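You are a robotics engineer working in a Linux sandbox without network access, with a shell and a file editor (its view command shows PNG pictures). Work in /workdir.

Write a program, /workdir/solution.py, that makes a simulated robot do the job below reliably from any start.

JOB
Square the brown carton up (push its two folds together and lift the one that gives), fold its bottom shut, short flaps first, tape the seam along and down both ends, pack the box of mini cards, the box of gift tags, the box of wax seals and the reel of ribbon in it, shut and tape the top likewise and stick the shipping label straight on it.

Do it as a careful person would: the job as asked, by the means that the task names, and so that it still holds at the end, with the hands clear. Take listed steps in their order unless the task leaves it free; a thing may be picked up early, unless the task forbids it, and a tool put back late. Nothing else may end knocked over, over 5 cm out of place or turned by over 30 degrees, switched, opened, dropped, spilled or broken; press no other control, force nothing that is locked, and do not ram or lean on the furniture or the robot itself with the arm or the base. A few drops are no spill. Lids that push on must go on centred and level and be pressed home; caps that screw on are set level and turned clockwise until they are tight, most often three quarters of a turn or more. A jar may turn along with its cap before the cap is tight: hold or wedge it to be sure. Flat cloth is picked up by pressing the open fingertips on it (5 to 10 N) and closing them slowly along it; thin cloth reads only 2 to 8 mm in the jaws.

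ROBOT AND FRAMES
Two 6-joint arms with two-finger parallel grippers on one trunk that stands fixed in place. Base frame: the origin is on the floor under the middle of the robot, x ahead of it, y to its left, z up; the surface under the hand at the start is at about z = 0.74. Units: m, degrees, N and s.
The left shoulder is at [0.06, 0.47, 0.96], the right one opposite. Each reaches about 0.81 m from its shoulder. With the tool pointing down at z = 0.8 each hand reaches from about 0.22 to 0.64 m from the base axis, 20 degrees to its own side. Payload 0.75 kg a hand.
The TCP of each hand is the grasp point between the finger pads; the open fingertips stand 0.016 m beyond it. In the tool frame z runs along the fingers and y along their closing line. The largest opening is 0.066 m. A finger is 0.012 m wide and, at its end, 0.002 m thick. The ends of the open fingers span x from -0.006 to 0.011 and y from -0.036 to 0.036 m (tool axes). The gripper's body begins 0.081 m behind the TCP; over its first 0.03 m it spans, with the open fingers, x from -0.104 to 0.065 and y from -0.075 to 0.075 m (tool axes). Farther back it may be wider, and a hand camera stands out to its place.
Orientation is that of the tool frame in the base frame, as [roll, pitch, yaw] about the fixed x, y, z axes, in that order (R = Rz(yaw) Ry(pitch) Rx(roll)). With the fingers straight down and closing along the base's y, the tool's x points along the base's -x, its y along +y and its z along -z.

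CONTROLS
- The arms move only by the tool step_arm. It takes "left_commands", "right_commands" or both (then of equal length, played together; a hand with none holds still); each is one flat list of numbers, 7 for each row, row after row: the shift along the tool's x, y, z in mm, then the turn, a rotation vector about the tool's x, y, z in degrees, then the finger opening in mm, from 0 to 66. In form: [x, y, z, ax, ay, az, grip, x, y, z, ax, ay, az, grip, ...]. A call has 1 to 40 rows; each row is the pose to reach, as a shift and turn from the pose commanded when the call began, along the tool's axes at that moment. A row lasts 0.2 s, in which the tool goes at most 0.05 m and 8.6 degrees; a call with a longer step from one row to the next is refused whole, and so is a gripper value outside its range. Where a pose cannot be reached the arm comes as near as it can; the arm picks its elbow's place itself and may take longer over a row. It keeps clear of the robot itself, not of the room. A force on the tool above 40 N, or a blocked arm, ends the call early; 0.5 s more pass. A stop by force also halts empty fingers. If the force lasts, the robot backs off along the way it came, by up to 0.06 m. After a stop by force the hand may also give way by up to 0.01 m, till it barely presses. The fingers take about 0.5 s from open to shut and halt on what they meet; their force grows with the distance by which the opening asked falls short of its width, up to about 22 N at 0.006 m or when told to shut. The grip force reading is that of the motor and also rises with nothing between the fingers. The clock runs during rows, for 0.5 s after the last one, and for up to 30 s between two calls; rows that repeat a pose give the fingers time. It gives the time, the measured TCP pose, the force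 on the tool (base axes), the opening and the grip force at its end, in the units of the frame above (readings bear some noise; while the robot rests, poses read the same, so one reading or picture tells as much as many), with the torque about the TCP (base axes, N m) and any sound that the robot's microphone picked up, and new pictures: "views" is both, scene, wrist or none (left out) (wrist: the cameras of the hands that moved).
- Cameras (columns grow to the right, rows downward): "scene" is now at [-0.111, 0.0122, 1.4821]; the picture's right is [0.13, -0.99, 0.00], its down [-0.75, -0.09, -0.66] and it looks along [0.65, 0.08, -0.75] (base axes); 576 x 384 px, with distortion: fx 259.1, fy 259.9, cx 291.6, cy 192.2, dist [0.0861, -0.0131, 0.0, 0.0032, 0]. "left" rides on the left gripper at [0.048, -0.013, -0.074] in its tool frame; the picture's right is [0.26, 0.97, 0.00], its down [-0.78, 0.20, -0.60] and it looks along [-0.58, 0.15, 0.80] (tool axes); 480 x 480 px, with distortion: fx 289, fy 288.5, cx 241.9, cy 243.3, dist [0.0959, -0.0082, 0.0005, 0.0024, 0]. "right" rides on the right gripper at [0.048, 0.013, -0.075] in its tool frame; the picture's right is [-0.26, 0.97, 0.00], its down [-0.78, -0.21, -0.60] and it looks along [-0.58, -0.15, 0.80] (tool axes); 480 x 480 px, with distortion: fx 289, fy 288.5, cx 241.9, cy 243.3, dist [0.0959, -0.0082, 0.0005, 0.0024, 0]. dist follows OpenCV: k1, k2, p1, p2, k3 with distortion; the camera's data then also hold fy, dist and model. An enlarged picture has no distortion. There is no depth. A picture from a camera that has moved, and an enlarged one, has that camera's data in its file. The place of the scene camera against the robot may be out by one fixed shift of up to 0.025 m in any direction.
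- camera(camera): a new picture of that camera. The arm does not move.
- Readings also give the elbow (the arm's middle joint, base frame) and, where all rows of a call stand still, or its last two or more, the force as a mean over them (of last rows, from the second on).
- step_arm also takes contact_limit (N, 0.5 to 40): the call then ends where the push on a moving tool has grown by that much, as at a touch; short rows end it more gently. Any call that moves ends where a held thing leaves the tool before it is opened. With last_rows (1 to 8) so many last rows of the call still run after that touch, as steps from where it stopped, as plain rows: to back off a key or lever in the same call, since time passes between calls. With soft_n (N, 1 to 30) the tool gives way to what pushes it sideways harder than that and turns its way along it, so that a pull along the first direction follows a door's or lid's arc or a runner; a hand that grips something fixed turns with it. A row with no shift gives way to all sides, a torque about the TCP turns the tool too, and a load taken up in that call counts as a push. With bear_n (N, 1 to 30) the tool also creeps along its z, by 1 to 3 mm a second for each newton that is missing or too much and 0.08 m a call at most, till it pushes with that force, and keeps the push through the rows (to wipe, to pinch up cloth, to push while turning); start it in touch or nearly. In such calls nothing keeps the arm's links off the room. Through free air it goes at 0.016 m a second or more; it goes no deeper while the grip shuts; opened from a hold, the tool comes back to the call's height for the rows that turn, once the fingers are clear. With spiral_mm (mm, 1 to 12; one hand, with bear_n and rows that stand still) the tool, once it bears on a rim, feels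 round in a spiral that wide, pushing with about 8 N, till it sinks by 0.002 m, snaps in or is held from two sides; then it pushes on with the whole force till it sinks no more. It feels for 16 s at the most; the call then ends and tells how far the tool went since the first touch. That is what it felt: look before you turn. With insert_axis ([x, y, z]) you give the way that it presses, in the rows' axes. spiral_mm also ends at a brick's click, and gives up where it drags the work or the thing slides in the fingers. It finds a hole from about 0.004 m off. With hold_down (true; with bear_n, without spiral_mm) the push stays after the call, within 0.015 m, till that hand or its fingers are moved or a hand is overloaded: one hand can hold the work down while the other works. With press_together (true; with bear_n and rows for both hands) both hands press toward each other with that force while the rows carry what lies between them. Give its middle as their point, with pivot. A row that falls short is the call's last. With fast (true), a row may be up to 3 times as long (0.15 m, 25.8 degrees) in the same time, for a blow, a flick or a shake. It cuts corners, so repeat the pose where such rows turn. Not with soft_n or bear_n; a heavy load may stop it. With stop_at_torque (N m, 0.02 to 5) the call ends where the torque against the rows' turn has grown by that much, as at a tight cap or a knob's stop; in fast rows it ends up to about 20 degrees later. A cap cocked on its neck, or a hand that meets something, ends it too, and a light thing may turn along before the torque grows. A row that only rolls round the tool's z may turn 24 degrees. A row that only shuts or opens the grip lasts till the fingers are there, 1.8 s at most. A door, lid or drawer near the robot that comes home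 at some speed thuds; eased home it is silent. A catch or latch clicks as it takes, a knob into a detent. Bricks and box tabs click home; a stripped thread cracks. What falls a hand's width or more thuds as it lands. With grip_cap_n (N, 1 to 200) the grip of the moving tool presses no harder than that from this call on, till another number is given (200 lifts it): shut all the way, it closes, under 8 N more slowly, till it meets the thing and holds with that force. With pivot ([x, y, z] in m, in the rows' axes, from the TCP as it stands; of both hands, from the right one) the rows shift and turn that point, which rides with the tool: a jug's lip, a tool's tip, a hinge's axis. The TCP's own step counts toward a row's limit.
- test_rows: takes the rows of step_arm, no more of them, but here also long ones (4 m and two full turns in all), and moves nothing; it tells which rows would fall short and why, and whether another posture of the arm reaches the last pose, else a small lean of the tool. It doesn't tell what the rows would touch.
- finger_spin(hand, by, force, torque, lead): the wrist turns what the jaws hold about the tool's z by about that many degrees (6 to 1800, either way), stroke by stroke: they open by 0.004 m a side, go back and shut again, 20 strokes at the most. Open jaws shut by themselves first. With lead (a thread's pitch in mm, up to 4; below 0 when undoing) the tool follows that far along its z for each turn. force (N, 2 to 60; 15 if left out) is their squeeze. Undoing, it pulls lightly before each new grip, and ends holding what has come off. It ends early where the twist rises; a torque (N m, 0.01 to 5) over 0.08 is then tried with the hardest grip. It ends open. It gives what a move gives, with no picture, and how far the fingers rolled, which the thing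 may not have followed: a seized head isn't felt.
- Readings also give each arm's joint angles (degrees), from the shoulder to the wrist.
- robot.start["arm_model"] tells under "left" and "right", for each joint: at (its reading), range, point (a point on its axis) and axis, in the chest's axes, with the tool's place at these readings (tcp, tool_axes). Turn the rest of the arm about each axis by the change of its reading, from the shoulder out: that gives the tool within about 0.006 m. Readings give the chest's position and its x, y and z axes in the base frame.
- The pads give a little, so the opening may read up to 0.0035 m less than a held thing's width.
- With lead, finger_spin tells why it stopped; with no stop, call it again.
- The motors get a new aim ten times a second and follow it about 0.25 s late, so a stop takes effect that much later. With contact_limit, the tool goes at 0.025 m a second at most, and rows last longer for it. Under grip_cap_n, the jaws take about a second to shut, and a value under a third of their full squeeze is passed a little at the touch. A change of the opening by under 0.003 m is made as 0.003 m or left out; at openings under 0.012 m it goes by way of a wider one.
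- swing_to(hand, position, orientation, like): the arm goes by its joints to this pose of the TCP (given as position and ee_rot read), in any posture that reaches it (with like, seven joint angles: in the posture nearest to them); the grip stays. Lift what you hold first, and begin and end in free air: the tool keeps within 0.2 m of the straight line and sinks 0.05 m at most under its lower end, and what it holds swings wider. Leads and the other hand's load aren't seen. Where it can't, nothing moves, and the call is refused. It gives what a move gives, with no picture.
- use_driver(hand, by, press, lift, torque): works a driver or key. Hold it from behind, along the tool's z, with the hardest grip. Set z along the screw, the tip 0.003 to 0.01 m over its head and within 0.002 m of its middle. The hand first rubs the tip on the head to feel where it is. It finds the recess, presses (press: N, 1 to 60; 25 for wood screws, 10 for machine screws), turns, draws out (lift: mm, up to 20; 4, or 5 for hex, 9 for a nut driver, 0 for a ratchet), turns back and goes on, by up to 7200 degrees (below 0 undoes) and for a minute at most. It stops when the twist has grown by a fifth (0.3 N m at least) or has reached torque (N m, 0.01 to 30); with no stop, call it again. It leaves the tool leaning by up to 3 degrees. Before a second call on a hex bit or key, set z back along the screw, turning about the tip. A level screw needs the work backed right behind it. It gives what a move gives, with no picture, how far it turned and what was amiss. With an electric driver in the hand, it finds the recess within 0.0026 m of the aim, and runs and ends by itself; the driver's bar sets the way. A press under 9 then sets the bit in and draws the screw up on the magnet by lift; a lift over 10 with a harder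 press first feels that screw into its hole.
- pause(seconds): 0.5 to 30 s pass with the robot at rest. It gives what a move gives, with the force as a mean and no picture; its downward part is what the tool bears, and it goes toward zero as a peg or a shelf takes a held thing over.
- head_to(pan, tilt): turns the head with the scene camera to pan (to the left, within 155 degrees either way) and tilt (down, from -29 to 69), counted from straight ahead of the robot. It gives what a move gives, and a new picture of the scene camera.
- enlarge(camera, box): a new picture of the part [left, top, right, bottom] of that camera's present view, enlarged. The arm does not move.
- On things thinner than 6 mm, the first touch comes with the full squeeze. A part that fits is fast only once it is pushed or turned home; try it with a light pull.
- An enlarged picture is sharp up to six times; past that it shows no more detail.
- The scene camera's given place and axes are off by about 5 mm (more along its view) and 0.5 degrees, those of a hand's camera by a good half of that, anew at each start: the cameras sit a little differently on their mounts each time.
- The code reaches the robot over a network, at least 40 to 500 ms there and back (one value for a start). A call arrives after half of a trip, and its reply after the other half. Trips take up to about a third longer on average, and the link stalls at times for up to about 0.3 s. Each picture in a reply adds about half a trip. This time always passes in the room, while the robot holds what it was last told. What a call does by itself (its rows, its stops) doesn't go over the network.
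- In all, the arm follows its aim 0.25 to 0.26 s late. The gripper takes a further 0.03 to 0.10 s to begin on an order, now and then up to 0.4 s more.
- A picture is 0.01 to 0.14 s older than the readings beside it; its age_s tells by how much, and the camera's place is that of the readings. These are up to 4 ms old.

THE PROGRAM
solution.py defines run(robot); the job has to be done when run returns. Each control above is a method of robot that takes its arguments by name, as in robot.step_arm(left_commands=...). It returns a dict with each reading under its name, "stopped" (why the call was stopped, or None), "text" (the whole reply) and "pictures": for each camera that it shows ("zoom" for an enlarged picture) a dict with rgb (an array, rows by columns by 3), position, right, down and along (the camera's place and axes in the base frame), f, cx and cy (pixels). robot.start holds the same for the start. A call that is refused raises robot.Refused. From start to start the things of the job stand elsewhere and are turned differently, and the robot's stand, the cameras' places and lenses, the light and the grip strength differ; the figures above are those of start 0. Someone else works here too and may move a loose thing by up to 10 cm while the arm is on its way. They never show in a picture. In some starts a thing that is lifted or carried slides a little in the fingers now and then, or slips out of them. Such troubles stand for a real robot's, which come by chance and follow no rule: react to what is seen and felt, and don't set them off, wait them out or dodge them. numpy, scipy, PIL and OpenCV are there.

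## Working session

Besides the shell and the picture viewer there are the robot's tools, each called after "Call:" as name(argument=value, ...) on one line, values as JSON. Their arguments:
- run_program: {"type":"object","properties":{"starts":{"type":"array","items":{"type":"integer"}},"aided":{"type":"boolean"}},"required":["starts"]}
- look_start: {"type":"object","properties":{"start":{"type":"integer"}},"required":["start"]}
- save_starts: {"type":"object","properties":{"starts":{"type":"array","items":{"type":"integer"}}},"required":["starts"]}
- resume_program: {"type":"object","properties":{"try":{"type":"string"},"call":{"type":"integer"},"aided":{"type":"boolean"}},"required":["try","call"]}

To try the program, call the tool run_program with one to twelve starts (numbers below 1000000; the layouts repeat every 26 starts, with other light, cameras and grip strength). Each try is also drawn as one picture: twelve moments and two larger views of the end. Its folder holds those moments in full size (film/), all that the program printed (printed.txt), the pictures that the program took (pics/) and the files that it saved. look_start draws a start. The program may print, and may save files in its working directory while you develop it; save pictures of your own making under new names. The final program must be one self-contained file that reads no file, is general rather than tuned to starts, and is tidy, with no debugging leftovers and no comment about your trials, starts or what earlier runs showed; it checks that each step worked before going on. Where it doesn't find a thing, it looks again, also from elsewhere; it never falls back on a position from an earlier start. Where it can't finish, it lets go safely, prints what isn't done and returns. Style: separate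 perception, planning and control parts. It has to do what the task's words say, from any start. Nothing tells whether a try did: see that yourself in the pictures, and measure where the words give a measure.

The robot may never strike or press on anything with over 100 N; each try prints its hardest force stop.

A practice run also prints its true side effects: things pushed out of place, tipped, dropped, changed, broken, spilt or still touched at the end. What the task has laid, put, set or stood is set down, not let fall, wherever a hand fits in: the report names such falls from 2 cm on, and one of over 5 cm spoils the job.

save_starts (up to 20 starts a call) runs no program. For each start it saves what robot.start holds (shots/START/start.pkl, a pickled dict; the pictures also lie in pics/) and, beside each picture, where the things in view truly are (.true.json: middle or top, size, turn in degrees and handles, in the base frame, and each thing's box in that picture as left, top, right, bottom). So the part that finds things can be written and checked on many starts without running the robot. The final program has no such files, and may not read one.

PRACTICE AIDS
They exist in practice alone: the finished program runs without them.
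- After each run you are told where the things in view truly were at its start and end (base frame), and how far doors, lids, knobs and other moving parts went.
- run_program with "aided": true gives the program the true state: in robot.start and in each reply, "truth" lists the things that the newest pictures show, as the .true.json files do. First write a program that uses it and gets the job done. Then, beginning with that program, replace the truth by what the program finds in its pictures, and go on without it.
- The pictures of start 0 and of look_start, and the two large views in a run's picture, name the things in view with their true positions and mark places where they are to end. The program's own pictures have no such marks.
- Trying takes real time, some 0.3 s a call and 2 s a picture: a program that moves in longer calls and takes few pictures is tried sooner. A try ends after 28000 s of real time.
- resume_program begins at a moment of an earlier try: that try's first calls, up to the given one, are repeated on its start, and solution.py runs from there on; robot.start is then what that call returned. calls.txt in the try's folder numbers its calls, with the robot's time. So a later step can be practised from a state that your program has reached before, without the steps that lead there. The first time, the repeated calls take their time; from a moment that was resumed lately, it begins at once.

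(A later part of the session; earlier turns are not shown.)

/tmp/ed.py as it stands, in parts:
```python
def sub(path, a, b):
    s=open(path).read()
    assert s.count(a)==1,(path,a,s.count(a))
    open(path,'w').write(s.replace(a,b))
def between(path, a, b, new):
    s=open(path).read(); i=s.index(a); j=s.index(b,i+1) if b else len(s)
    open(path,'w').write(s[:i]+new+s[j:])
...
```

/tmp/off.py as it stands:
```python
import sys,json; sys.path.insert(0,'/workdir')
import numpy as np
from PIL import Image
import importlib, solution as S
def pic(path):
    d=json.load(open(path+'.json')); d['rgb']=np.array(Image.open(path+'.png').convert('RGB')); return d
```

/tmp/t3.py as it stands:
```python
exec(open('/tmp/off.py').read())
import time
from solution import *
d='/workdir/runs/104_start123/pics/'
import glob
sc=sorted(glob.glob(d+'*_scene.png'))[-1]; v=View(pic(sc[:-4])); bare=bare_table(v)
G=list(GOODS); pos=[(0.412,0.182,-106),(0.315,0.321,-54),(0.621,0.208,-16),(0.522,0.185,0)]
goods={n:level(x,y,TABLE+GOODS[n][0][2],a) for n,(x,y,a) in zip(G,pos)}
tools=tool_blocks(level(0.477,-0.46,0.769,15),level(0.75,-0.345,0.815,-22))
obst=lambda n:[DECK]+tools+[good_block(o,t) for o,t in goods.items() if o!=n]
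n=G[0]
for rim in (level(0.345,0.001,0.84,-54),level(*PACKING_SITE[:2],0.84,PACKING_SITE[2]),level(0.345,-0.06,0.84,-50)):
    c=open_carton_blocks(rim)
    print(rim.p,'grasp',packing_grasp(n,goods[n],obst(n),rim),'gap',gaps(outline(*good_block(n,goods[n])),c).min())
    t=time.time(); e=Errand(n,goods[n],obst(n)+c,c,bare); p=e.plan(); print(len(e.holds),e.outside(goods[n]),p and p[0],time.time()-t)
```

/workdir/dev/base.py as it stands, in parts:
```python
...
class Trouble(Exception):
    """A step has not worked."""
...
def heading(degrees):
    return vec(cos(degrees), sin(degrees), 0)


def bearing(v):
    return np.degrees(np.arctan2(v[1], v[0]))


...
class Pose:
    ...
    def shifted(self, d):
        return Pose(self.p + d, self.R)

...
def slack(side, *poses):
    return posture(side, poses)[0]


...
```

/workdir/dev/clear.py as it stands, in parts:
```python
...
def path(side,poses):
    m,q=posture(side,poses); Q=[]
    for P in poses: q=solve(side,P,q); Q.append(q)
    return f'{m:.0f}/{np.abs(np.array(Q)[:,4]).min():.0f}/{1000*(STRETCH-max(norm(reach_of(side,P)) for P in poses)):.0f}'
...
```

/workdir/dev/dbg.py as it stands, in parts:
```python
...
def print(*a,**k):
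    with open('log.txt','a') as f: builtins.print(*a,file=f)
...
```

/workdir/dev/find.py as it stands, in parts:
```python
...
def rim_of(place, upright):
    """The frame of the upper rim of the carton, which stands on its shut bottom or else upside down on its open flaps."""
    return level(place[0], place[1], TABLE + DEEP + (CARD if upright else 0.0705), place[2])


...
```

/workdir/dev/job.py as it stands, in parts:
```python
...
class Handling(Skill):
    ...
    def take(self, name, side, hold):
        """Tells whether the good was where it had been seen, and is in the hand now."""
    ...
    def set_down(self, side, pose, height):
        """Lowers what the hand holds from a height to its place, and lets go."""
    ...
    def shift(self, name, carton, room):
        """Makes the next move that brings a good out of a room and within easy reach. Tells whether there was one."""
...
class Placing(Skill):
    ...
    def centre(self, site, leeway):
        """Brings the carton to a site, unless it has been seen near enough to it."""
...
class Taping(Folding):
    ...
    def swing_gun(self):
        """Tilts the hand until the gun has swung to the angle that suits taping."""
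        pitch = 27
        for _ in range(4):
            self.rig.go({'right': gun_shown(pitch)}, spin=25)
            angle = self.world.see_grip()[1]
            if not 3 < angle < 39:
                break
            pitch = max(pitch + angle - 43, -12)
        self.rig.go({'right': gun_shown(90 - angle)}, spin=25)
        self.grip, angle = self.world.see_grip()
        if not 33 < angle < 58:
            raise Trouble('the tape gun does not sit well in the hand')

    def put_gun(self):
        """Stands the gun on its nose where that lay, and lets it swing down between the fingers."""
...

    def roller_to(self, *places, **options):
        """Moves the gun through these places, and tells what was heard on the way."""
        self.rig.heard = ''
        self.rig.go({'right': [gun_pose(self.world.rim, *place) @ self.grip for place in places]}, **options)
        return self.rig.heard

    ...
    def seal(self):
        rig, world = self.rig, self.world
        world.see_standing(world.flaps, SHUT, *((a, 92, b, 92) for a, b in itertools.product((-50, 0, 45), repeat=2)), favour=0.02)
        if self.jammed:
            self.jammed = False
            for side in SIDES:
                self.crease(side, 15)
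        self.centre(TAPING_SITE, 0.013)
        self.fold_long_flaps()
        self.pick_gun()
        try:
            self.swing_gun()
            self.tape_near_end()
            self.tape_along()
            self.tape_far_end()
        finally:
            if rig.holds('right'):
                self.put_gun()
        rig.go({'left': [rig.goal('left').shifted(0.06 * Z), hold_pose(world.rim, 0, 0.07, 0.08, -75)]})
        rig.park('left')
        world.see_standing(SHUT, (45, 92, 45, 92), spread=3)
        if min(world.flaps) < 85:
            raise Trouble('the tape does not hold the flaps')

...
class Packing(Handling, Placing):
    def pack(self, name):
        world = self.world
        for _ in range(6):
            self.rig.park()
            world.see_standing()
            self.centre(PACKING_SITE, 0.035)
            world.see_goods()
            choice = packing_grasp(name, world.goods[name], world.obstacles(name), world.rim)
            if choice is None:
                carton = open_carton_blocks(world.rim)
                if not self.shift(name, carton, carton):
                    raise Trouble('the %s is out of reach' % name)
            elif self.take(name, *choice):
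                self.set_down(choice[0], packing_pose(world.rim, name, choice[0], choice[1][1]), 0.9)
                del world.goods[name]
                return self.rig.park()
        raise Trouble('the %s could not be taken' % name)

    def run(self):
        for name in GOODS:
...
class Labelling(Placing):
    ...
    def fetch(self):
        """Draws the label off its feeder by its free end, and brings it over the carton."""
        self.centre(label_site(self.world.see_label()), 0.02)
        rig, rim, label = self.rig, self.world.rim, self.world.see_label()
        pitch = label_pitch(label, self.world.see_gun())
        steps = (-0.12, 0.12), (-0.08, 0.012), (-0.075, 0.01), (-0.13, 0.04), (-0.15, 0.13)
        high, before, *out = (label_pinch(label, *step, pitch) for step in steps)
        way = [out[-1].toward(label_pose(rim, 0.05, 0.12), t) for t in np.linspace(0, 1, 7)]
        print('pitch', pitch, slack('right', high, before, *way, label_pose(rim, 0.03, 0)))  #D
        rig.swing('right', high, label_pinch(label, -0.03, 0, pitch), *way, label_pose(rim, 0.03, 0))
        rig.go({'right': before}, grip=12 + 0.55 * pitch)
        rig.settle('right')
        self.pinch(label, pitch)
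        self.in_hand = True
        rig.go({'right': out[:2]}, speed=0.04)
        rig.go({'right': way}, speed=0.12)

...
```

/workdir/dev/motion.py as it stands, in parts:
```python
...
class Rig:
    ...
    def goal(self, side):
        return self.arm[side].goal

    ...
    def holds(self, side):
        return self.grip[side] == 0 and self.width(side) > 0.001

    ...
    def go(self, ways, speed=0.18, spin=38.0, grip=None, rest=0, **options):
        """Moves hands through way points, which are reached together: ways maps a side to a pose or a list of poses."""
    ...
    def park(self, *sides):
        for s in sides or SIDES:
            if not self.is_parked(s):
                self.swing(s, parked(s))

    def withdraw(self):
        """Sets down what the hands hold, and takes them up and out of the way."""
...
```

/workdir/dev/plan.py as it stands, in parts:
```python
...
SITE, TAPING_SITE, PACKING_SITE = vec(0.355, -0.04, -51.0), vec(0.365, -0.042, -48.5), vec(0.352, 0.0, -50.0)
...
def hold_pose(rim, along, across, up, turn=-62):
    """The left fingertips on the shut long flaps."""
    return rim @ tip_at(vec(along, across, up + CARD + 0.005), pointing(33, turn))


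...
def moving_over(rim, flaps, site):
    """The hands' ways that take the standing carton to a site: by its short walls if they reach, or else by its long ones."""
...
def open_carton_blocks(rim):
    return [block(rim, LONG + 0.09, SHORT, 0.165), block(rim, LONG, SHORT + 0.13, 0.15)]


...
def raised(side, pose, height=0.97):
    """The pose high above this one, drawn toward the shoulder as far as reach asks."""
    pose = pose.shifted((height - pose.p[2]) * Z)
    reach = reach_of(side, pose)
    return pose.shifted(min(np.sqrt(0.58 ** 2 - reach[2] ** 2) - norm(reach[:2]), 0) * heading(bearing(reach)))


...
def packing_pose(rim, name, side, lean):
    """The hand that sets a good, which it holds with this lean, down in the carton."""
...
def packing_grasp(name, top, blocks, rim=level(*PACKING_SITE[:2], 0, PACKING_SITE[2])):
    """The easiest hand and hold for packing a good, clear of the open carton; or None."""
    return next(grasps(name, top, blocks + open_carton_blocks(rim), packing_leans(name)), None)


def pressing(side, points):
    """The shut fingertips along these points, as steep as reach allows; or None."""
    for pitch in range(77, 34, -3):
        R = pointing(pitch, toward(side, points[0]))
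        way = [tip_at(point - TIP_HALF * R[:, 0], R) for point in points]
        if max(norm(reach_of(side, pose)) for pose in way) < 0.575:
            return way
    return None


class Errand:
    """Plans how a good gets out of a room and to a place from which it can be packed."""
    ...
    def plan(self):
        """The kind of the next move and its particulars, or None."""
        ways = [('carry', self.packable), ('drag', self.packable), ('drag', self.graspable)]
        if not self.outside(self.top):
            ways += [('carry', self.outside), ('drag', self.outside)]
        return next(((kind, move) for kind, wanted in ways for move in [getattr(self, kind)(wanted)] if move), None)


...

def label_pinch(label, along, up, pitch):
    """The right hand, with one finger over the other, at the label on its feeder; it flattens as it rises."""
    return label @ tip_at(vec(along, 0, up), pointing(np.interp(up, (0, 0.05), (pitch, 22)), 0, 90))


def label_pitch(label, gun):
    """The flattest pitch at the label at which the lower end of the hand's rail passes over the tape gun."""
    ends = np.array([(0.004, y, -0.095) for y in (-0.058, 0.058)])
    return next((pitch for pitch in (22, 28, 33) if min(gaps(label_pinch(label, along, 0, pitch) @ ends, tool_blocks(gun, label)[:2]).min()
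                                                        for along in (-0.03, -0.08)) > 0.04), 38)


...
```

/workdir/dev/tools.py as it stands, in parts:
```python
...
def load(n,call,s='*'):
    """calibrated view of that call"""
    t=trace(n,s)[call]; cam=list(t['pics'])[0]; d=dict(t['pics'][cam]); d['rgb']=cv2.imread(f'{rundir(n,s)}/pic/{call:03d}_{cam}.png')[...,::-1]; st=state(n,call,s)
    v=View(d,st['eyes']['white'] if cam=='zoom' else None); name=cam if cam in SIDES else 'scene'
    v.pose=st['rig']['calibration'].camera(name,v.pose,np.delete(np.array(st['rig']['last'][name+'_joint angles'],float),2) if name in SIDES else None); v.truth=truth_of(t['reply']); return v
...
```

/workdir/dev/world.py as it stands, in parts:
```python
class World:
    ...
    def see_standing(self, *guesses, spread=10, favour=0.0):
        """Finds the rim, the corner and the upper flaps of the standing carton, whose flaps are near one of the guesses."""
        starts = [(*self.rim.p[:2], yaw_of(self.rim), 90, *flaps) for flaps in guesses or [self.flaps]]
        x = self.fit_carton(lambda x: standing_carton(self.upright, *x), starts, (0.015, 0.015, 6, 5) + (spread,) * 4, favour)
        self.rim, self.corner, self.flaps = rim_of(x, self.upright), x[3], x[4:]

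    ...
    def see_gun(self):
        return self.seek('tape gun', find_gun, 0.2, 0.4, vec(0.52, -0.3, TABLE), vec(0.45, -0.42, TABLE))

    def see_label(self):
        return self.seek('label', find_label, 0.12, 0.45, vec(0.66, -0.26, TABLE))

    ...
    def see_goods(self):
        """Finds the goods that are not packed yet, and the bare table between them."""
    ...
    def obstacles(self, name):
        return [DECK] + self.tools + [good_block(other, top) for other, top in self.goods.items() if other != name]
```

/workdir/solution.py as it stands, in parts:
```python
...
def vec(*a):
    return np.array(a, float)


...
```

View /workdir/out/m119.png

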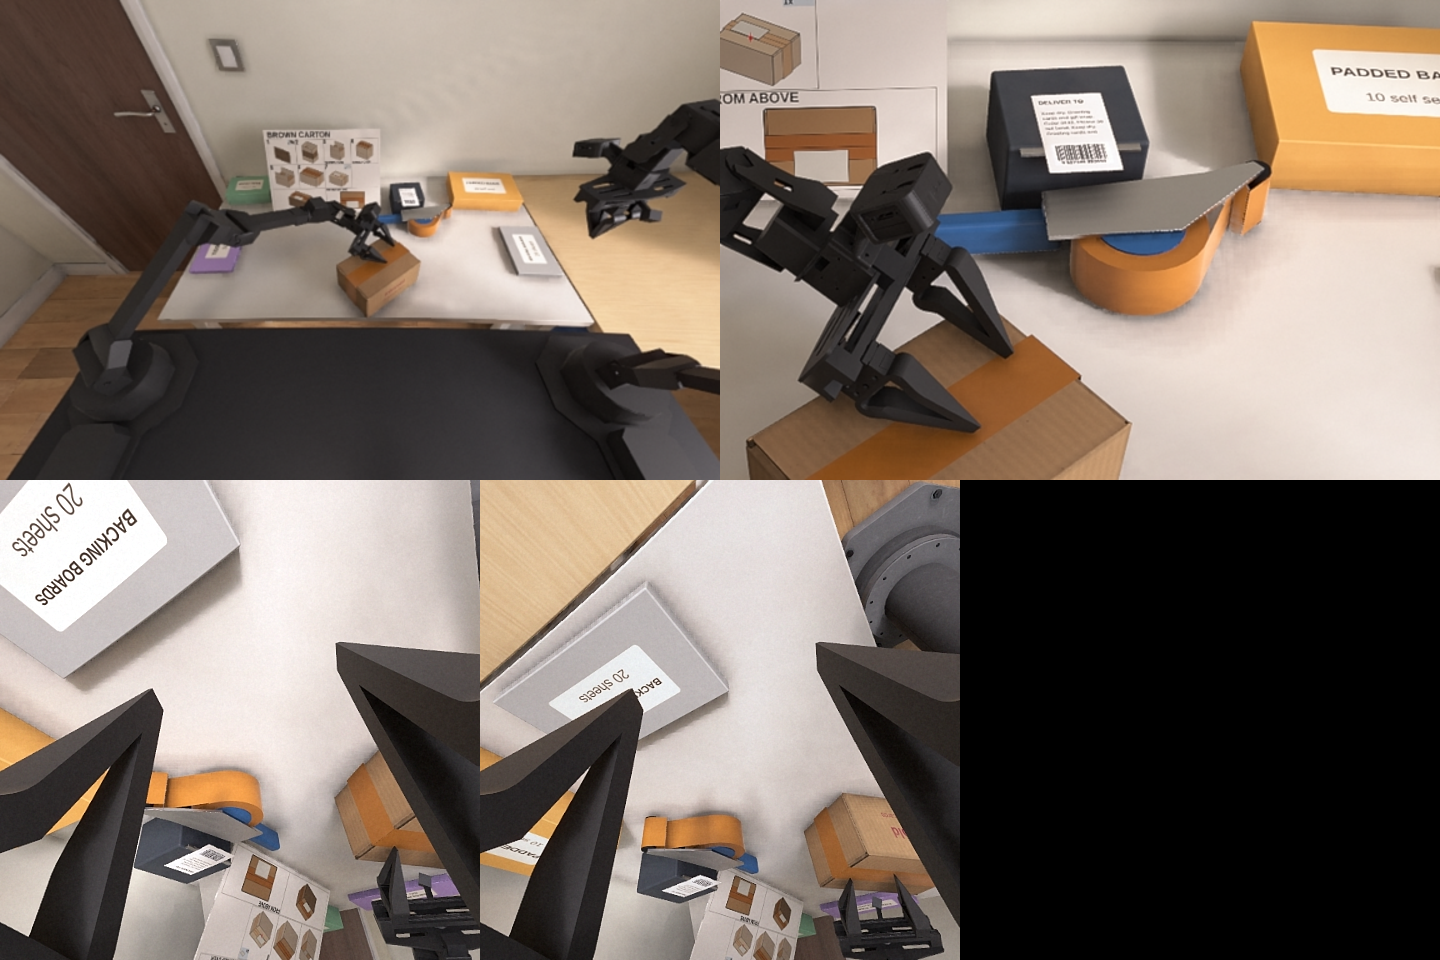

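```bash
cd /workdir; grep -n "^GUN_HEIGHT\|^ROLL\|^HANDLE\|^ROLLER\|ROLLER =" dev/*.py; grep -l "stuck" runs/*/printed.txt | tail -30; grep -h -i "pitch" runs/099*/printed.txt | head; cat dev/base.py | sed -n 100,197p
```

```text
dev/find.py:7:ROLL, HANDLE, ROLLER = vec(0.036, 0.0075, 0), vec(-0.089, -0.019, 0), vec(0.1415, -0.0505, 0)
dev/find.py:8:GUN_HEIGHT, FEEDER_TOP = TABLE + 0.029, TABLE + 0.075
dev/geo.py:55:ROLLER=vec(0.1415,-0.0505,0.0)
            return Pose(self.p + self.R @ other.p, self.R @ other.R)
        return self.p + np.asarray(other, float) @ self.R.T

    def inv(self):
        return Pose(-self.R.T @ self.p, self.R.T)

    def shifted(self, d):
        return Pose(self.p + d, self.R)

    def turned(self, axis, degrees, about=None):
        R = rot(axis, degrees)
        about = self.p if about is None else about
        return Pose(about + R @ (self.p - about), R @ self.R)

    def toward(self, other, s):
        return Pose(self.p + s * (other.p - self.p), self.R @ from_rotvec(s * rotvec(self.R.T @ other.R)))


def nudge(x):
    """The pose of a small shift (m) and turn (degrees), given as six numbers."""
    return Pose(x[:3], from_rotvec(x[3:]))


def level(x, y, z, yaw):
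    return Pose(vec(x, y, z), rot(Z, yaw))


def yaw_of(pose):
    return bearing(pose.R[:, 0])


SIDES = ('left', 'right')
SHOULDER = {'left': vec(0.06, 0.47, 0.9601), 'right': vec(0.06, -0.47, 0.9601)}
SIGN = {'left': -1.0, 'right': 1.0}
UPPER, UPPER_BEND, FORE, HAND, STRETCH = 0.3059, 11.3, 0.30, 0.1997, 0.598
LIMITS = np.array([[-175, 175], [-104, 70], [2, 178], [-175, 175], [-105, 126], [-175, 175]], float)
TIP, TIP_HALF = vec(0.0025, 0, 0.016), 0.0065


def chain(side, q):
    """The elbow, the wrist and the tool's pose for joint angles q (the six that move)."""
    s = SIGN[side]
    R1 = rot(Z, s * q[0])
    elbow = SHOULDER[side] + R1 @ rot(Y, q[1] + UPPER_BEND) @ (UPPER * Z)
    R3 = R1 @ rot(Y, q[1] + q[2])
    wrist = elbow + R3 @ (FORE * Z)
    R6 = R3 @ rot(Z, s * q[3]) @ rot(Y, q[4]) @ rot(Z, s * q[5])
    return elbow, wrist, Pose(wrist + HAND * R6[:, 2], R6)


def reach_of(side, pose):
    """From the shoulder to the wrist."""
    return pose.p - HAND * pose.R[:, 2] - SHOULDER[side]


def solve(side, pose, like=None):
    """Joint angles for a tool pose, with the wrist bent the way that is nearest to like."""
    s, w = SIGN[side], reach_of(side, pose)
    d = np.clip(norm(w), 0.05, STRETCH)
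    lean = np.degrees(np.arctan2(np.hypot(w[0], w[1]), w[2]) - np.arccos((UPPER ** 2 + d * d - FORE ** 2) / (2 * UPPER * d)))
    bend = 180 - np.degrees(np.arccos((UPPER ** 2 + FORE ** 2 - d * d) / (2 * UPPER * FORE)))
    q0, q1, q2 = s * bearing(w), lean - UPPER_BEND, bend + UPPER_BEND
    M = (rot(Z, s * q0) @ rot(Y, q1 + q2)).T @ pose.R
    q3, q5 = s * bearing(M[:2, 2]), s * bearing(vec(-M[2, 0], M[2, 1]))
    q4 = np.degrees(np.arccos(np.clip(M[2, 2], -1, 1)))
    if like is not None and abs(wrap(q3 - like[3])) > 90:
        q3, q4, q5 = wrap(q3 + 180), -q4, wrap(q5 + 180)
    return vec(q0, q1, q2, q3, q4, q5)


def posture(side, poses):
    """The better of the wrist's two ways through these poses: its slack and the first joint angles.

    Slack is degrees to the nearest joint limit, or as many half millimetres to full stretch."""
    ways = []
    for q in (np.zeros(6), vec(0, 0, 0, 180, 0, 0)):
        path = []
        for pose in poses:
            q = solve(side, pose, q)
            path.append(path[-1] + wrap(q - path[-1]) if path else q)
        ways.append((np.minimum(path - LIMITS[:, 0], LIMITS[:, 1] - path).min(0), path[0]))
    margins, q = max(ways, key=lambda way: min(way[0][3:].min(), 40) - 0.01 * abs(way[1][3]))
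    return min(margins.min(), min(2000 * (STRETCH - norm(reach_of(side, pose))) for pose in poses)), q


def slack(side, *poses):
    return posture(side, poses)[0]


def pointing(pitch, azimuth, roll=0.0):
    """Tool orientation with the fingers dipped by pitch toward azimuth; at no roll the hand's camera is underneath."""
    return rot(Z, azimuth) @ rot(Y, 90 + pitch) @ rot(Z, roll)


def tip_at(point, R):
    return Pose(point - R @ TIP, R)
```

```bash
cd /workdir; cat /tmp/seq2.py; grep -n "left the tool\|thud" runs/104_start119/calls.txt | cut -c1-300 | head; awk 'NR>=575 && NR<=602' runs/104_start119/calls.txt | cut -c1-220; cat runs/104_start119/printed.txt; ls runs/104_start119; cat runs/104_start116/printed.txt
```

```text
import sys
L=[l.split() for l in open(sys.argv[1]+'/calls.txt')]
m={'step_arm':'s','swing_to':'W','enlarge':'e','head_to':'H','camera':'c','pause':'p','test_rows':'t'}
s=''.join(m[l[3]] for l in L)
for i in range(int(sys.argv[2]),len(s),50): print(i+1,L[i][1],' '.join(s[j:j+10] for j in range(i,i+50,10)))
575 1001.1 s step_arm
576 1005.9 s step_arm
577 1006.0 s enlarge
578 1007.5 s step_arm
579 1008.5 s step_arm
580 1009.2 s step_arm
581 1010.0 s step_arm
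582 1010.8 s step_arm
583 1013.4 s step_arm
584 1015.8 s step_arm
585 1019.0 s swing_to
586 1019.1 s enlarge
587 1020.3 s head_to
588 1020.6 s enlarge
589 1022.6 s swing_to
590 1024.4 s step_arm
591 1024.5 s camera
592 1026.3 s swing_to
593 1028.5 s swing_to
594 1029.5 s step_arm
595 1029.5 s camera
596 1031.7 s swing_to
597 1035.0 s step_arm
598 1037.1 s swing_to
599 1037.2 s enlarge
600 1040.7 s swing_to
601 1043.9 s swing_to
602 1045.4 s step_arm
Trying again, as the flap is not between the fingers.
Trying again, as an arm was stopped: stopped in row 11 (right hand): the held thing left the tool.
Trying again, as the tape gun is not to be seen.
Trying again, as the tape gun is not to be seen.
Stopped (the tape gun is not to be seen). Not done: shutting and taping the top, labelling.
calls.txt
film
film.png
pics
printed.txt
solution.py
Trying again, as an arm was stopped: stopped in row 8 (right hand): the held thing left the tool.
Trying again, as an arm was stopped: stopped in row 7 (right hand): the held thing left the tool.
Trying again, as the tape gun is not to be seen.
Trying again, as the tape gun is not to be seen.
Stopped (the tape gun is not to be seen). Not done: shutting and taping the top, labelling.
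```

```bash
cd /workdir; python3 /tmp/seq2.py runs/104_start119 500 | head -3; awk 'NR>=540 && NR<=587 {printf "%s:%s:%s ", $1,$2,$4}' runs/104_start119/calls.txt; echo; ls runs/104_start119/pics | grep png | awk -F_ '$1>530 && $1<600' | tr '\n' ' '; ls runs/104_start119/film
```

```text
501 858.7 sesssseses esssssssss ssssssssss sssssesWsW eWWssssess
551 963.8 ssssWeHeWs cWWscWsWeW Wsssssesss ssssWeHeWs cWWscWsWeW
601 1043.9 Wsssssesss ssssWeHeWs cWWscWsW  
540:945.9:swing_to 541:946.0:enlarge 542:949.4:swing_to 543:952.6:swing_to 544:953.8:step_arm 545:954.5:step_arm 546:955.3:step_arm 547:960.3:step_arm 548:960.4:enlarge 549:962.0:step_arm 550:963.0:step_arm 551:963.8:step_arm 552:964.5:step_arm 553:967.2:step_arm 554:969.6:step_arm 555:972.9:swing_to 556:972.9:enlarge 557:974.2:head_to 558:974.5:enlarge 559:976.5:swing_to 560:978.5:step_arm 561:978.5:camera 562:980.4:swing_to 563:982.6:swing_to 564:983.6:step_arm 565:983.7:camera 566:985.8:swing_to 567:988.9:step_arm 568:991.0:swing_to 569:991.1:enlarge 570:994.5:swing_to 571:997.7:swing_to 572:998.7:step_arm 573:999.5:step_arm 574:1000.4:step_arm 575:1001.1:step_arm 576:1005.9:step_arm 577:1006.0:enlarge 578:1007.5:step_arm 579:1008.5:step_arm 580:1009.2:step_arm 581:1010.0:step_arm 582:1010.8:step_arm 583:1013.4:step_arm 584:1015.8:step_arm 585:1019.0:swing_to 586:1019.1:enlarge 587:1020.3:head_to 
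532_zoom.png 540_zoom.png 541_scene.png 542_zoom.png 547_zoom.png 552_zoom.png 554_zoom.png 556_zoom.png 582_zoom.png 587_zoom.png 595_zoom.png 00_0s.png
01_49s.png
02_84s.png
03_122s.png
04_190s.png
05_297s.png
06_416s.png
07_574s.png
08_663s.png
09_814s.png
10_949s.png
11_1084s.png
```

```bash
cd /workdir; ls runs | awk -F_ '{print $1}' | uniq -c | tail -12; grep -h "pitch" runs/09*/printed.txt | head -30; tail -5 runs/099_start80/printed.txt | cut -c1-200; python3 - <<'E'
import pickle
L=pickle.load(open('/workdir/dev/layouts.pkl','rb'))
print(type(L)); print(L[19])
E
```

```text
      1 093
      1 094
      1 095
     10 096
      1 097
     12 098
     12 099
      1 100
      1 101
     12 102
      1 103
     12 104
<class 'dict'>
{'C': (np.float64(0.44725788293279545), np.float64(-0.17131876481190994), -98.0), 'goods': [(0.41, 0.142, -112.0), (0.315, 0.321, -54.0), (0.621, 0.208, -16.0), (0.522, 0.185, 124.0)], 'G': (np.float64(0.48098839371070146), np.float64(-0.4518387265682499), np.float64(17.073008256531605)), 'L': (0.75, -0.345, -112.0)}
```

```bash
cd /workdir; ls runs/099_start80 | head; cat > /tmp/t4.py <<'E'
exec(open('/tmp/t3.py').read().split("for rim in")[0])
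for x,y,a in [(0.352,0,-50),(0.352,-0.015,-50),(0.352,-0.03,-50),(0.33,-0.03,-50),(0.33,-0.015,-50),(0.352,-0.045,-50),(0.33,-0.045,-50),(0.352,-0.06,-50),(0.352,0,-65),(0.352,-0.02,-65),(0.352,-0.04,-65),(0.352,-0.04,-80)]:
    rim=rim_of(vec(x,y,a),True)
    ch=packing_grasp(n,goods[n],obst(n),rim)
    c=open_carton_blocks(rim)
    t=time.time(); p=Errand(n,goods[n],obst(n)+c,open_carton_blocks(rim_of(PACKING_SITE,True)),bare).plan()
    print(x,y,a,ch,[round(slack('left',packing_pose(rim,g,'left',2),raised('left',packing_pose(rim,g,'left',2),0.9))) for g in G], p and p[0], round(time.time()-t,1), moving_over(rim_of(PACKING_SITE,True),vec(-55,-35,-55,-35),vec(x,y,a)) is not None)
E
python3 /tmp/t4.py
```

```text
calls.txt
film
film.png
log.txt
pic
pics
printed.txt
solution.py
state.pkl
trace.pkl
0.352 0 -50 None [21, 15, 25, 23] None 9.1 True
0.352 -0.015 -50 None [19, 12, 22, 20] drag 10.2 True
0.352 -0.03 -50 ('left', (180, -10, -9)) [16, 8, 19, 17] carry 2.2 True
0.33 -0.03 -50 ('left', (180, -10, 0)) [18, 11, 22, 19] carry 2.2 True
0.33 -0.015 -50 ('left', (180, -10, 0)) [21, 15, 25, 22] None 11.3 True
0.352 -0.045 -50 ('left', (180, -10, 0)) [12, 2, 16, 13] carry 2.2 True
0.33 -0.045 -50 ('left', (180, -4, 0)) [15, 7, 19, 15] carry 2.2 True
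0.352 -0.06 -50 ('left', (180, -4, 0)) [8, -24, 12, 7] carry 2.2 True
0.352 0 -65 ('left', (180, -10, 9)) [21, 15, 23, 25] None 9.6 True
0.352 -0.02 -65 ('left', (180, -10, 0)) [18, 10, 20, 21] carry 2.3 True
0.352 -0.04 -65 ('left', (180, 2, 0)) [14, 4, 15, 16] carry 2.3 True
0.352 -0.04 -80 ('left', (180, -10, 0)) [14, 5, 13, 18] carry 2.5 True
```

```bash
cd /workdir; grep -h "^pitch" runs/09[5-9]*/log.txt | awk '{print $2}' | sort | uniq -c; grep -H "^pitch 3" runs/09[5-9]*/log.txt; grep -h " grip " runs/09[69]*/log.txt | awk '{print}' | head -20
```

```text
     26 22
      1 33
      5 38
runs/096_start57/log.txt:pitch 38 22.65508868720667
runs/098_start69/log.txt:pitch 33 16.45680316602676
runs/098_start72/log.txt:pitch 38 16.391772382848018
runs/098_start72/log.txt:pitch 38 16.359763134676655
runs/099_start80/log.txt:pitch 38 24.242865093817997
runs/099_start83/log.txt:pitch 38 24.495446297517518
#238 grip 0.51 [15.2379 -0.0942 -0.0066]
#240 grip 0.7 [51.076  -0.0925 -0.0129]
#242 grip 0.64 [51.7874 -0.0912 -0.012 ]
#265 grip 0.61 [41.251  -0.0958 -0.0095]
#255 grip 0.63 [30.2431 -0.0898 -0.0071]
#257 grip 0.68 [48.9942 -0.0895 -0.0095]
#259 grip 0.65 [48.4973 -0.091  -0.0076]
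#284 grip 0.6 [27.9326 -0.0972 -0.0048]
#564 grip 0.64 [31.0069 -0.0915 -0.0072]
#566 grip 0.67 [41.9621 -0.0918 -0.0086]
#568 grip 0.64 [41.8629 -0.093  -0.0071]
#593 grip 0.61 [29.0975 -0.0985 -0.0048]
#399 grip 0.57 [30.3775 -0.0834 -0.0095]
#401 grip 0.61 [44.1417 -0.0829 -0.0118]
#403 grip 0.55 [42.0015 -0.083  -0.0115]
#428 grip 0.52 [29.7903 -0.0907 -0.0096]
#682 grip 0.58 [29.9242 -0.0858 -0.01  ]
#684 grip 0.62 [44.4822 -0.0851 -0.0119]
#686 grip 0.56 [42.4745 -0.086  -0.0118]
#711 grip 0.53 [29.8999 -0.0911 -0.0099]
```

```bash
cd /workdir; cat dev/ed.py; python3 - <<'E'
import sys; sys.path.insert(0,'/workdir/dev'); from ed import *
sub(J,"""        if not 33 < angle < 58:
            raise Trouble('the tape gun does not sit well in the hand')""","""        if not 33 < angle < 58 or self.grip.p[0] < -0.114 or self.grip.p[2] > 0.016:
            raise Trouble('the tape gun does not sit well in the hand')""")
sub(J,"""        finally:
            if rig.holds('right'):
                self.put_gun()
        rig.go({'left': [rig.goal('left').shifted(0.06 * Z), hold_pose(world.rim, 0, 0.07, 0.08, -75)]})
        rig.park('left')
""","""        finally:
            self.return_gun()
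        rig.go({'left': [rig.goal('left').shifted(0.06 * Z), hold_pose(world.rim, 0, 0.07, 0.08, -75)]})
        rig.park('left')
        rig.withdraw()
""")
sub(J,"""    def roller_to(self, *places, **options):""","""    def return_gun(self):
        try:
            if self.rig.holds('right'):
                self.put_gun()
        except Trouble as trouble:
            print('The tape gun has not been put back well, as %s.' % trouble)

    def roller_to(self, *places, **options):""")
between(J,"    def pack(self, name):","        raise Trouble('the %s could not be taken' % name)","""    def pack(self, name):
        \"\"\"Takes a good into the carton. If there is no hold for that, the good is moved first, or else the carton makes way.\"\"\"
        world, site, leeway = self.world, PACKING_SITE, 0.035
        for _ in range(7):
            self.rig.park()
            world.see_standing()
            self.centre(site, leeway)
            world.see_goods()
            carton = open_carton_blocks(world.rim)
            choice = packing_grasp(name, world.goods[name], world.obstacles(name), world.rim)
            if choice and self.take(name, *choice):
                self.set_down(choice[0], packing_pose(world.rim, name, choice[0], choice[1][1]), 0.9)
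                del world.goods[name]
                return self.rig.park()
            if not choice and not self.shift(name, carton, carton):
                if site is not PACKING_SITE:
                    raise Trouble('the %s is out of reach' % name)
                site, leeway = site_away_from(world.goods[name]), 0.012
""")
sub(P,"""def pressing(side, points):""","""def site_away_from(top):
    \"\"\"A site at which the open carton leaves more room round a good, and can still be packed.\"\"\"
    step = 0.045 * heading(bearing(vec(*PACKING_SITE[:2], 0) - top.p))
    return PACKING_SITE + np.maximum(step, (-0.017, -0.04, 0))


def pressing(side, points):""")
sub(P,"""for along in (-0.03, -0.08)) > 0.04), 38)""","""for along in (-0.03, -0.08)) > 0.04), LABEL_PITCH)""")
sub(P,"""def label_pinch(label, along, up, pitch):""","""LABEL_PITCH = 38


def label_pinch(label, along, up, pitch):""")
sub(J,"""        rig, rim, label = self.rig, self.world.rim, self.world.see_label()
        pitch = label_pitch(label, self.world.see_gun())
""","""        rig, rim, label, pitch = self.rig, self.world.rim, self.world.see_label(), LABEL_PITCH
        with contextlib.suppress(Trouble):
            pitch = label_pitch(label, self.world.see_gun())
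""")
E
python3 dev/final.py; grep -n "def heading" -A3 dev/base.py; grep -n "def bearing" -A3 dev/base.py; grep -n "def label_pitch" -A6 dev/plan.py
cat > /tmp/t5.py <<'E'
exec(open('/tmp/t3.py').read().split("for rim in")[0])
for g in G:
    site=site_away_from(goods[g]); rim=rim_of(site,True)
    print(g,site,packing_grasp(g,goods[g],obst(g),rim),round(slack('left',packing_pose(rim,g,'left',2))),moving_over(rim_of(PACKING_SITE,True),vec(-55,-35,-55,-35),site) is not None)
E
python3 /tmp/t5.py
```

```text
def sub(path, a, b):
    s=open(path).read()
    assert s.count(a)==1,(path,a,s.count(a))
    open(path,'w').write(s.replace(a,b))
def between(path, a, b, new):
    s=open(path).read(); i=s.index(a); j=s.index(b,i+1) if b else len(s)
    open(path,'w').write(s[:i]+new+s[j:])
J='/workdir/dev/job.py'; P='/workdir/dev/plan.py'; W='/workdir/dev/world.py'; B='/workdir/dev/base.py'; F='/workdir/dev/find.py'; M='/workdir/dev/motion.py'; D='/workdir/dev/dbg.py'
undefined []
unused []
2145 lines; 0 over 140; 22 over 130
75:def heading(degrees):
76-    return vec(cos(degrees), sin(degrees), 0)
77-
78-
79:def bearing(v):
80-    return np.degrees(np.arctan2(v[1], v[0]))
81-
82-
445:def label_pitch(label, gun):
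446-    """The flattest pitch at the label at which the lower end of the hand's rail passes over the tape gun."""
447-    ends = np.array([(0.004, y, -0.095) for y in (-0.058, 0.058)])
448-    return next((pitch for pitch in (22, 28, 33) if min(gaps(label_pinch(label, along, 0, pitch) @ ends, tool_blocks(gun, label)[:2]).min()
449-                                                        for along in (-0.03, -0.08)) > 0.04), LABEL_PITCH)
450-
451-
box of mini cards [ 3.37910721e-01 -4.00000000e-02 -5.00000000e+01] ('left', (180, -10, 0)) 15 True
box of gift tags [ 3.57152799e-01 -4.00000000e-02 -5.00000000e+01] ('left', (0, 2, 0)) 3 True
box of wax seals [ 3.35000000e-01 -2.75264355e-02 -5.00000000e+01] ('left', (0, 20, 0)) 22 True
reel of ribbon [ 3.35000000e-01 -3.31347384e-02 -5.00000000e+01] ('left', (330, 2, 0)) 18 True
```

```bash
cd /workdir; grep -c "#D" solution.py; python3 -c "import solution"
```

```text
0
```

Call:
run_program(starts=[128,129,130,131,132,133,134,135,136,137,138,139])

```text
start 128: the program ran to its end; ended at 1167 s after 635 calls; force stops 0; side effects: none; picture: runs/105_start128/film.png
truly, at the start (base frame, m): box of mini cards middle [0.38, 0.094, 0.757], turned 27.0 degrees; brown carton inside top [0.416, -0.102, 0.813], turned -121.0 degrees; box of gift tags middle [0.386, 0.201, 0.754], turned -13.0 degrees; box of wax seals middle [0.562, 0.181, 0.755], turned -176.0 degrees; reel of ribbon middle [0.567, 0.084, 0.754], turned -109.0 degrees; shipping label middle [0.761, -0.335, 0.815], turned -90.0 degrees; brown carton back wall middle [0.383, -0.246, 0.75], turned to 178.0 degrees (shut 90.0, open 0.0); brown carton back bottom flap middle [0.31, -0.202, 0.75], turned to 0.0 degrees (shut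 90.0, open 0.0); brown carton back top flap middle [0.457, -0.289, 0.75], turned to 0.0 degrees (shut 90.0, open 0.0); brown carton front bottom flap middle [0.381, -0.082, 0.741], turned to 0.0 degrees (shut 90.0, open 0.0); brown carton left wall middle [0.47, -0.099, 0.747], turned to 2.0 degrees (shut 90.0, open 0.0); brown carton left bottom flap middle [0.399, -0.057, 0.747], turned to 0.0 degrees (shut 90.0, open 0.0); brown carton front top flap middle [0.528, -0.169, 0.741], turned to 0.0 degrees (shut 90.0, open 0.0); brown carton left top flap middle [0.54, -0.141, 0.747], turned to 0.0 degrees (shut 90.0, open 0.0); blue tape gun middle [0.442, -0.483, 0.769], turned 10.0 degrees; pack of tissue paper middle [0.535, 0.35, 0.748], turned 2.0 degrees
truly, at the end (base frame, m): brown carton middle [0.427, 0.0, 0.791], turned -49.0 degrees; reel of ribbon middle [0.344, -0.068, 0.792], turned 173.0 degrees; shipping label middle [0.344, -0.071, 0.843], turned 43.0 degrees; blue tape gun middle [0.436, -0.49, 0.769], turned 10.0 degrees; brown carton back top flap middle [0.344, -0.068, 0.841], turned to 90.2 degrees (shut 90.0, open 0.0); brown carton right top flap middle [0.416, -0.095, 0.837], turned to 92.0 degrees (shut 90.0, open 0.0)
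truly, parts that move: brown carton back wall turns from 90 (shut) to 0 (open) degrees: 178 at the start, 45 to 178 on the way, 88.7 at the end; brown carton back bottom flap turns from 90 (shut) to 0 (open) degrees: 0 at the start, -8.9 to 90.5 on the way, 90 at the end; brown carton back top flap turns from 90 (shut) to 0 (open) degrees: 0 at the start, -107.8 to 90.6 on the way, 90.2 at the end; brown carton front bottom flap turns from 90 (shut) to 0 (open) degrees: 0 at the start, 0 to 90.7 on the way, 90 at the end; brown carton left wall turns from 90 (shut) to 0 (open) degrees: 2 at the start, 2 to 135 on the way, 91.3 at the end; brown carton left bottom flap turns from 90 (shut) to 0 (open) degrees: 0 at the start, 0 to 152.2 on the way, 89.7 at the end; brown carton front top flap turns from 90 (shut) to 0 (open) degrees: 0 at the start, -102.1 to 90.5 on the way, 90.4 at the end; brown carton left top flap turns from 90 (shut) to 0 (open) degrees: 0 at the start, -64.9 to 147.5 on the way, 91 at the end
The carton is packed, taped and labelled.

start 129: the program ran to its end; ended at 1338 s after 690 calls; force stops 1, the hardest at 47 N; side effects: none; picture: runs/105_start129/film.png
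truly, at the start (base frame, m): brown carton middle [0.37, -0.004, 0.741], turned -69.0 degrees; box of mini cards middle [0.37, 0.226, 0.757], turned 90.0 degrees; brown carton inside top [0.329, -0.02, 0.813], turned -69.0 degrees; box of gift tags middle [0.6, 0.236, 0.754], turned -33.0 degrees; box of wax seals middle [0.471, 0.212, 0.755], turned -157.0 degrees; reel of ribbon middle [0.554, 0.074, 0.754], turned -123.0 degrees; shipping label middle [0.628, -0.237, 0.815], turned -90.0 degrees; brown carton back bottom flap middle [0.34, -0.165, 0.75], turned to 0.0 degrees (shut 90.0, open 0.0); brown carton back wall middle [0.42, -0.135, 0.75], turned to 178.0 degrees (shut 90.0, open 0.0); brown carton front bottom flap middle [0.29, -0.034, 0.741], turned to 0.0 degrees (shut 90.0, open 0.0); brown carton left top flap middle [0.436, 0.054, 0.747], turned to 0.0 degrees (shut 90.0, open 0.0); brown carton left bottom flap middle [0.283, -0.005, 0.747], turned to 0.0 degrees (shut 90.0, open 0.0); brown carton left wall middle [0.36, 0.024, 0.747], turned to 2.0 degrees (shut 90.0, open 0.0); brown carton front top flap middle [0.45, 0.027, 0.741], turned to 0.0 degrees (shut 90.0, open 0.0); brown carton back top flap middle [0.5, -0.104, 0.75], turned to 0.0 degrees (shut 90.0, open 0.0); pack of tissue paper middle [0.535, 0.45, 0.748], turned 2.0 degrees
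truly, at the end (base frame, m): brown carton middle [0.422, 0.0, 0.791], turned -49.0 degrees; reel of ribbon middle [0.348, -0.074, 0.792], turned -175.0 degrees; shipping label middle [0.341, -0.068, 0.843], turned 41.0 degrees; blue tape gun middle [0.489, -0.443, 0.769], turned 7.0 degrees; brown carton back top flap middle [0.342, -0.072, 0.841], turned to 90.2 degrees (shut 90.0, open 0.0); brown carton right top flap middle [0.411, -0.098, 0.837], turned to 91.8 degrees (shut 90.0, open 0.0); brown carton back wall middle [0.315, -0.095, 0.791], turned to 90.9 degrees (shut 90.0, open 0.0)
truly, parts that move: brown carton back bottom flap turns from 90 (shut) to 0 (open) degrees: 0 at the start, -9.7 to 90.4 on the way, 90 at the end; brown carton back wall turns from 90 (shut) to 0 (open) degrees: 178 at the start, 45 to 178 on the way, 90.9 at the end; brown carton front bottom flap turns from 90 (shut) to 0 (open) degrees: 0 at the start, 0 to 90.5 on the way, 90 at the end; brown carton left top flap turns from 90 (shut) to 0 (open) degrees: 0 at the start, -67.7 to 154.6 on the way, 93.7 at the end; brown carton left bottom flap turns from 90 (shut) to 0 (open) degrees: 0 at the start, 0 to 154.3 on the way, 89.7 at the end; brown carton left wall turns from 90 (shut) to 0 (open) degrees: 2 at the start, 2 to 135 on the way, 89.1 at the end; brown carton front top flap turns from 90 (shut) to 0 (open) degrees: 0 at the start, -112.6 to 90.6 on the way, 90.5 at the end; brown carton back top flap turns from 90 (shut) to 0 (open) degrees: 0 at the start, -110.7 to 90.7 on the way, 90.2 at the end
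Trying again, as an arm was stopped: stopped in row 3 (left hand): the force on the tool passed its limit at 47 N (the readings are from after the stop).
Trying again, as the carton is not as it should be.
Trying again, as the carton is not as it should be.
Trying again, as an arm was stopped: out of reach.
The carton is packed, taped and labelled.

start 130: the program ran to its end; ended at 1947 s after 906 calls; force stops 0; side effects: none; picture: runs/105_start130/film.png
truly, at the start (base frame, m): box of mini cards middle [0.415, 0.158, 0.757], turned 94.0 degrees; brown carton inside top [0.279, -0.056, 0.813], turned -62.0 degrees; box of gift tags middle [0.315, 0.252, 0.754], turned 62.0 degrees; box of wax seals middle [0.575, 0.158, 0.755], turned -81.0 degrees; reel of ribbon middle [0.528, -0.03, 0.754], turned -16.0 degrees; shipping label middle [0.631, -0.293, 0.815], turned -82.0 degrees; brown carton left top flap middle [0.377, 0.03, 0.747], turned to 0.0 degrees (shut 90.0, open 0.0); brown carton left bottom flap middle [0.232, -0.046, 0.747], turned to 0.0 degrees (shut 90.0, open 0.0); brown carton front bottom flap middle [0.243, -0.075, 0.741], turned to 0.0 degrees (shut 90.0, open 0.0); brown carton left wall middle [0.305, -0.008, 0.747], turned to 2.0 degrees (shut 90.0, open 0.0); brown carton back bottom flap middle [0.308, -0.199, 0.75], turned to 0.0 degrees (shut 90.0, open 0.0); brown carton front top flap middle [0.394, 0.005, 0.741], turned to 0.0 degrees (shut 90.0, open 0.0); brown carton back wall middle [0.384, -0.159, 0.75], turned to 178.0 degrees (shut 90.0, open 0.0); brown carton back top flap middle [0.459, -0.119, 0.75], turned to 0.0 degrees (shut 90.0, open 0.0); pack of tissue paper middle [0.485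, 0.4, 0.748], turned 2.0 degrees; carton leaflet middle [0.742, 0.028, 0.873], turned -91.0 degrees
truly, at the end (base frame, m): brown carton middle [0.42, 0.005, 0.791], turned -51.0 degrees; reel of ribbon middle [0.347, -0.072, 0.791], turned -91.0 degrees; shipping label middle [0.336, -0.065, 0.843], turned 40.0 degrees; blue tape gun middle [0.467, -0.472, 0.769], turned 11.0 degrees; pack of tissue paper middle [0.485, 0.4, 0.748], turned 2.0 degrees; brown carton back top flap middle [0.341, -0.069, 0.841], turned to 90.1 degrees (shut 90.0, open 0.0); brown carton right top flap middle [0.407, -0.095, 0.838], turned to 90.0 degrees (shut 90.0, open 0.0)
truly, parts that move: brown carton left top flap turns from 90 (shut) to 0 (open) degrees: 0 at the start, -66.8 to 152.1 on the way, 90.7 at the end; brown carton left bottom flap turns from 90 (shut) to 0 (open) degrees: 0 at the start, 0 to 151.8 on the way, 89.7 at the end; brown carton front bottom flap turns from 90 (shut) to 0 (open) degrees: 0 at the start, 0 to 90.5 on the way, 90 at the end; brown carton left wall turns from 90 (shut) to 0 (open) degrees: 2 at the start, 2 to 135 on the way, 87.2 at the end; brown carton back bottom flap turns from 90 (shut) to 0 (open) degrees: 0 at the start, -7.8 to 90.4 on the way, 90 at the end; brown carton front top flap turns from 90 (shut) to 0 (open) degrees: 0 at the start, -109.3 to 90.4 on the way, 90.3 at the end; brown carton back wall turns from 90 (shut) to 0 (open) degrees: 178 at the start, 45 to 178 on the way, 92.8 at the end; brown carton back top flap turns from 90 (shut) to 0 (open) degrees: 0 at the start, -107.1 to 90.4 on the way, 90.1 at the end
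Trying again, as the fold does not rise.
Trying again, as an arm was stopped: out of reach.
Trying again, as the walls do not rise.
Trying again, as the walls do not rise.
Trying again, as the walls do not rise.
Trying again, as a short flap does not stay down.
Trying again, as a short flap does not stay down.
The carton is packed, taped and labelled.

start 131: the program ran to its end; ended at 1420 s after 642 calls; force stops 0; side effects: none; picture: runs/105_start131/film.png
truly, at the start (base frame, m): brown carton middle [0.387, -0.173, 0.741], turned -99.0 degrees; box of mini cards middle [0.333, 0.106, 0.757], turned -104.0 degrees; brown carton inside top [0.343, -0.166, 0.813], turned -99.0 degrees; box of gift tags middle [0.486, 0.183, 0.754], turned 73.0 degrees; box of wax seals middle [0.543, 0.057, 0.755], turned 40.0 degrees; reel of ribbon middle [0.389, 0.003, 0.754], turned 98.0 degrees; shipping label middle [0.75, -0.328, 0.815], turned -80.0 degrees; brown carton left wall middle [0.391, -0.143, 0.747], turned to 2.0 degrees (shut 90.0, open 0.0); brown carton back wall middle [0.365, -0.311, 0.75], turned to 178.0 degrees (shut 90.0, open 0.0); brown carton front top flap middle [0.471, -0.186, 0.741], turned to 0.0 degrees (shut 90.0, open 0.0); brown carton left top flap middle [0.472, -0.156, 0.747], turned to 0.0 degrees (shut 90.0, open 0.0); brown carton back top flap middle [0.45, -0.324, 0.75], turned to 0.0 degrees (shut 90.0, open 0.0); brown carton front bottom flap middle [0.302, -0.16, 0.741], turned to 0.0 degrees (shut 90.0, open 0.0); brown carton left bottom flap middle [0.31, -0.131, 0.747], turned to 0.0 degrees (shut 90.0, open 0.0); brown carton back bottom flap middle [0.281, -0.298, 0.75], turned to 0.0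 degrees (shut 90.0, open 0.0); blue tape gun middle [0.433, -0.503, 0.769], turned 9.0 degrees
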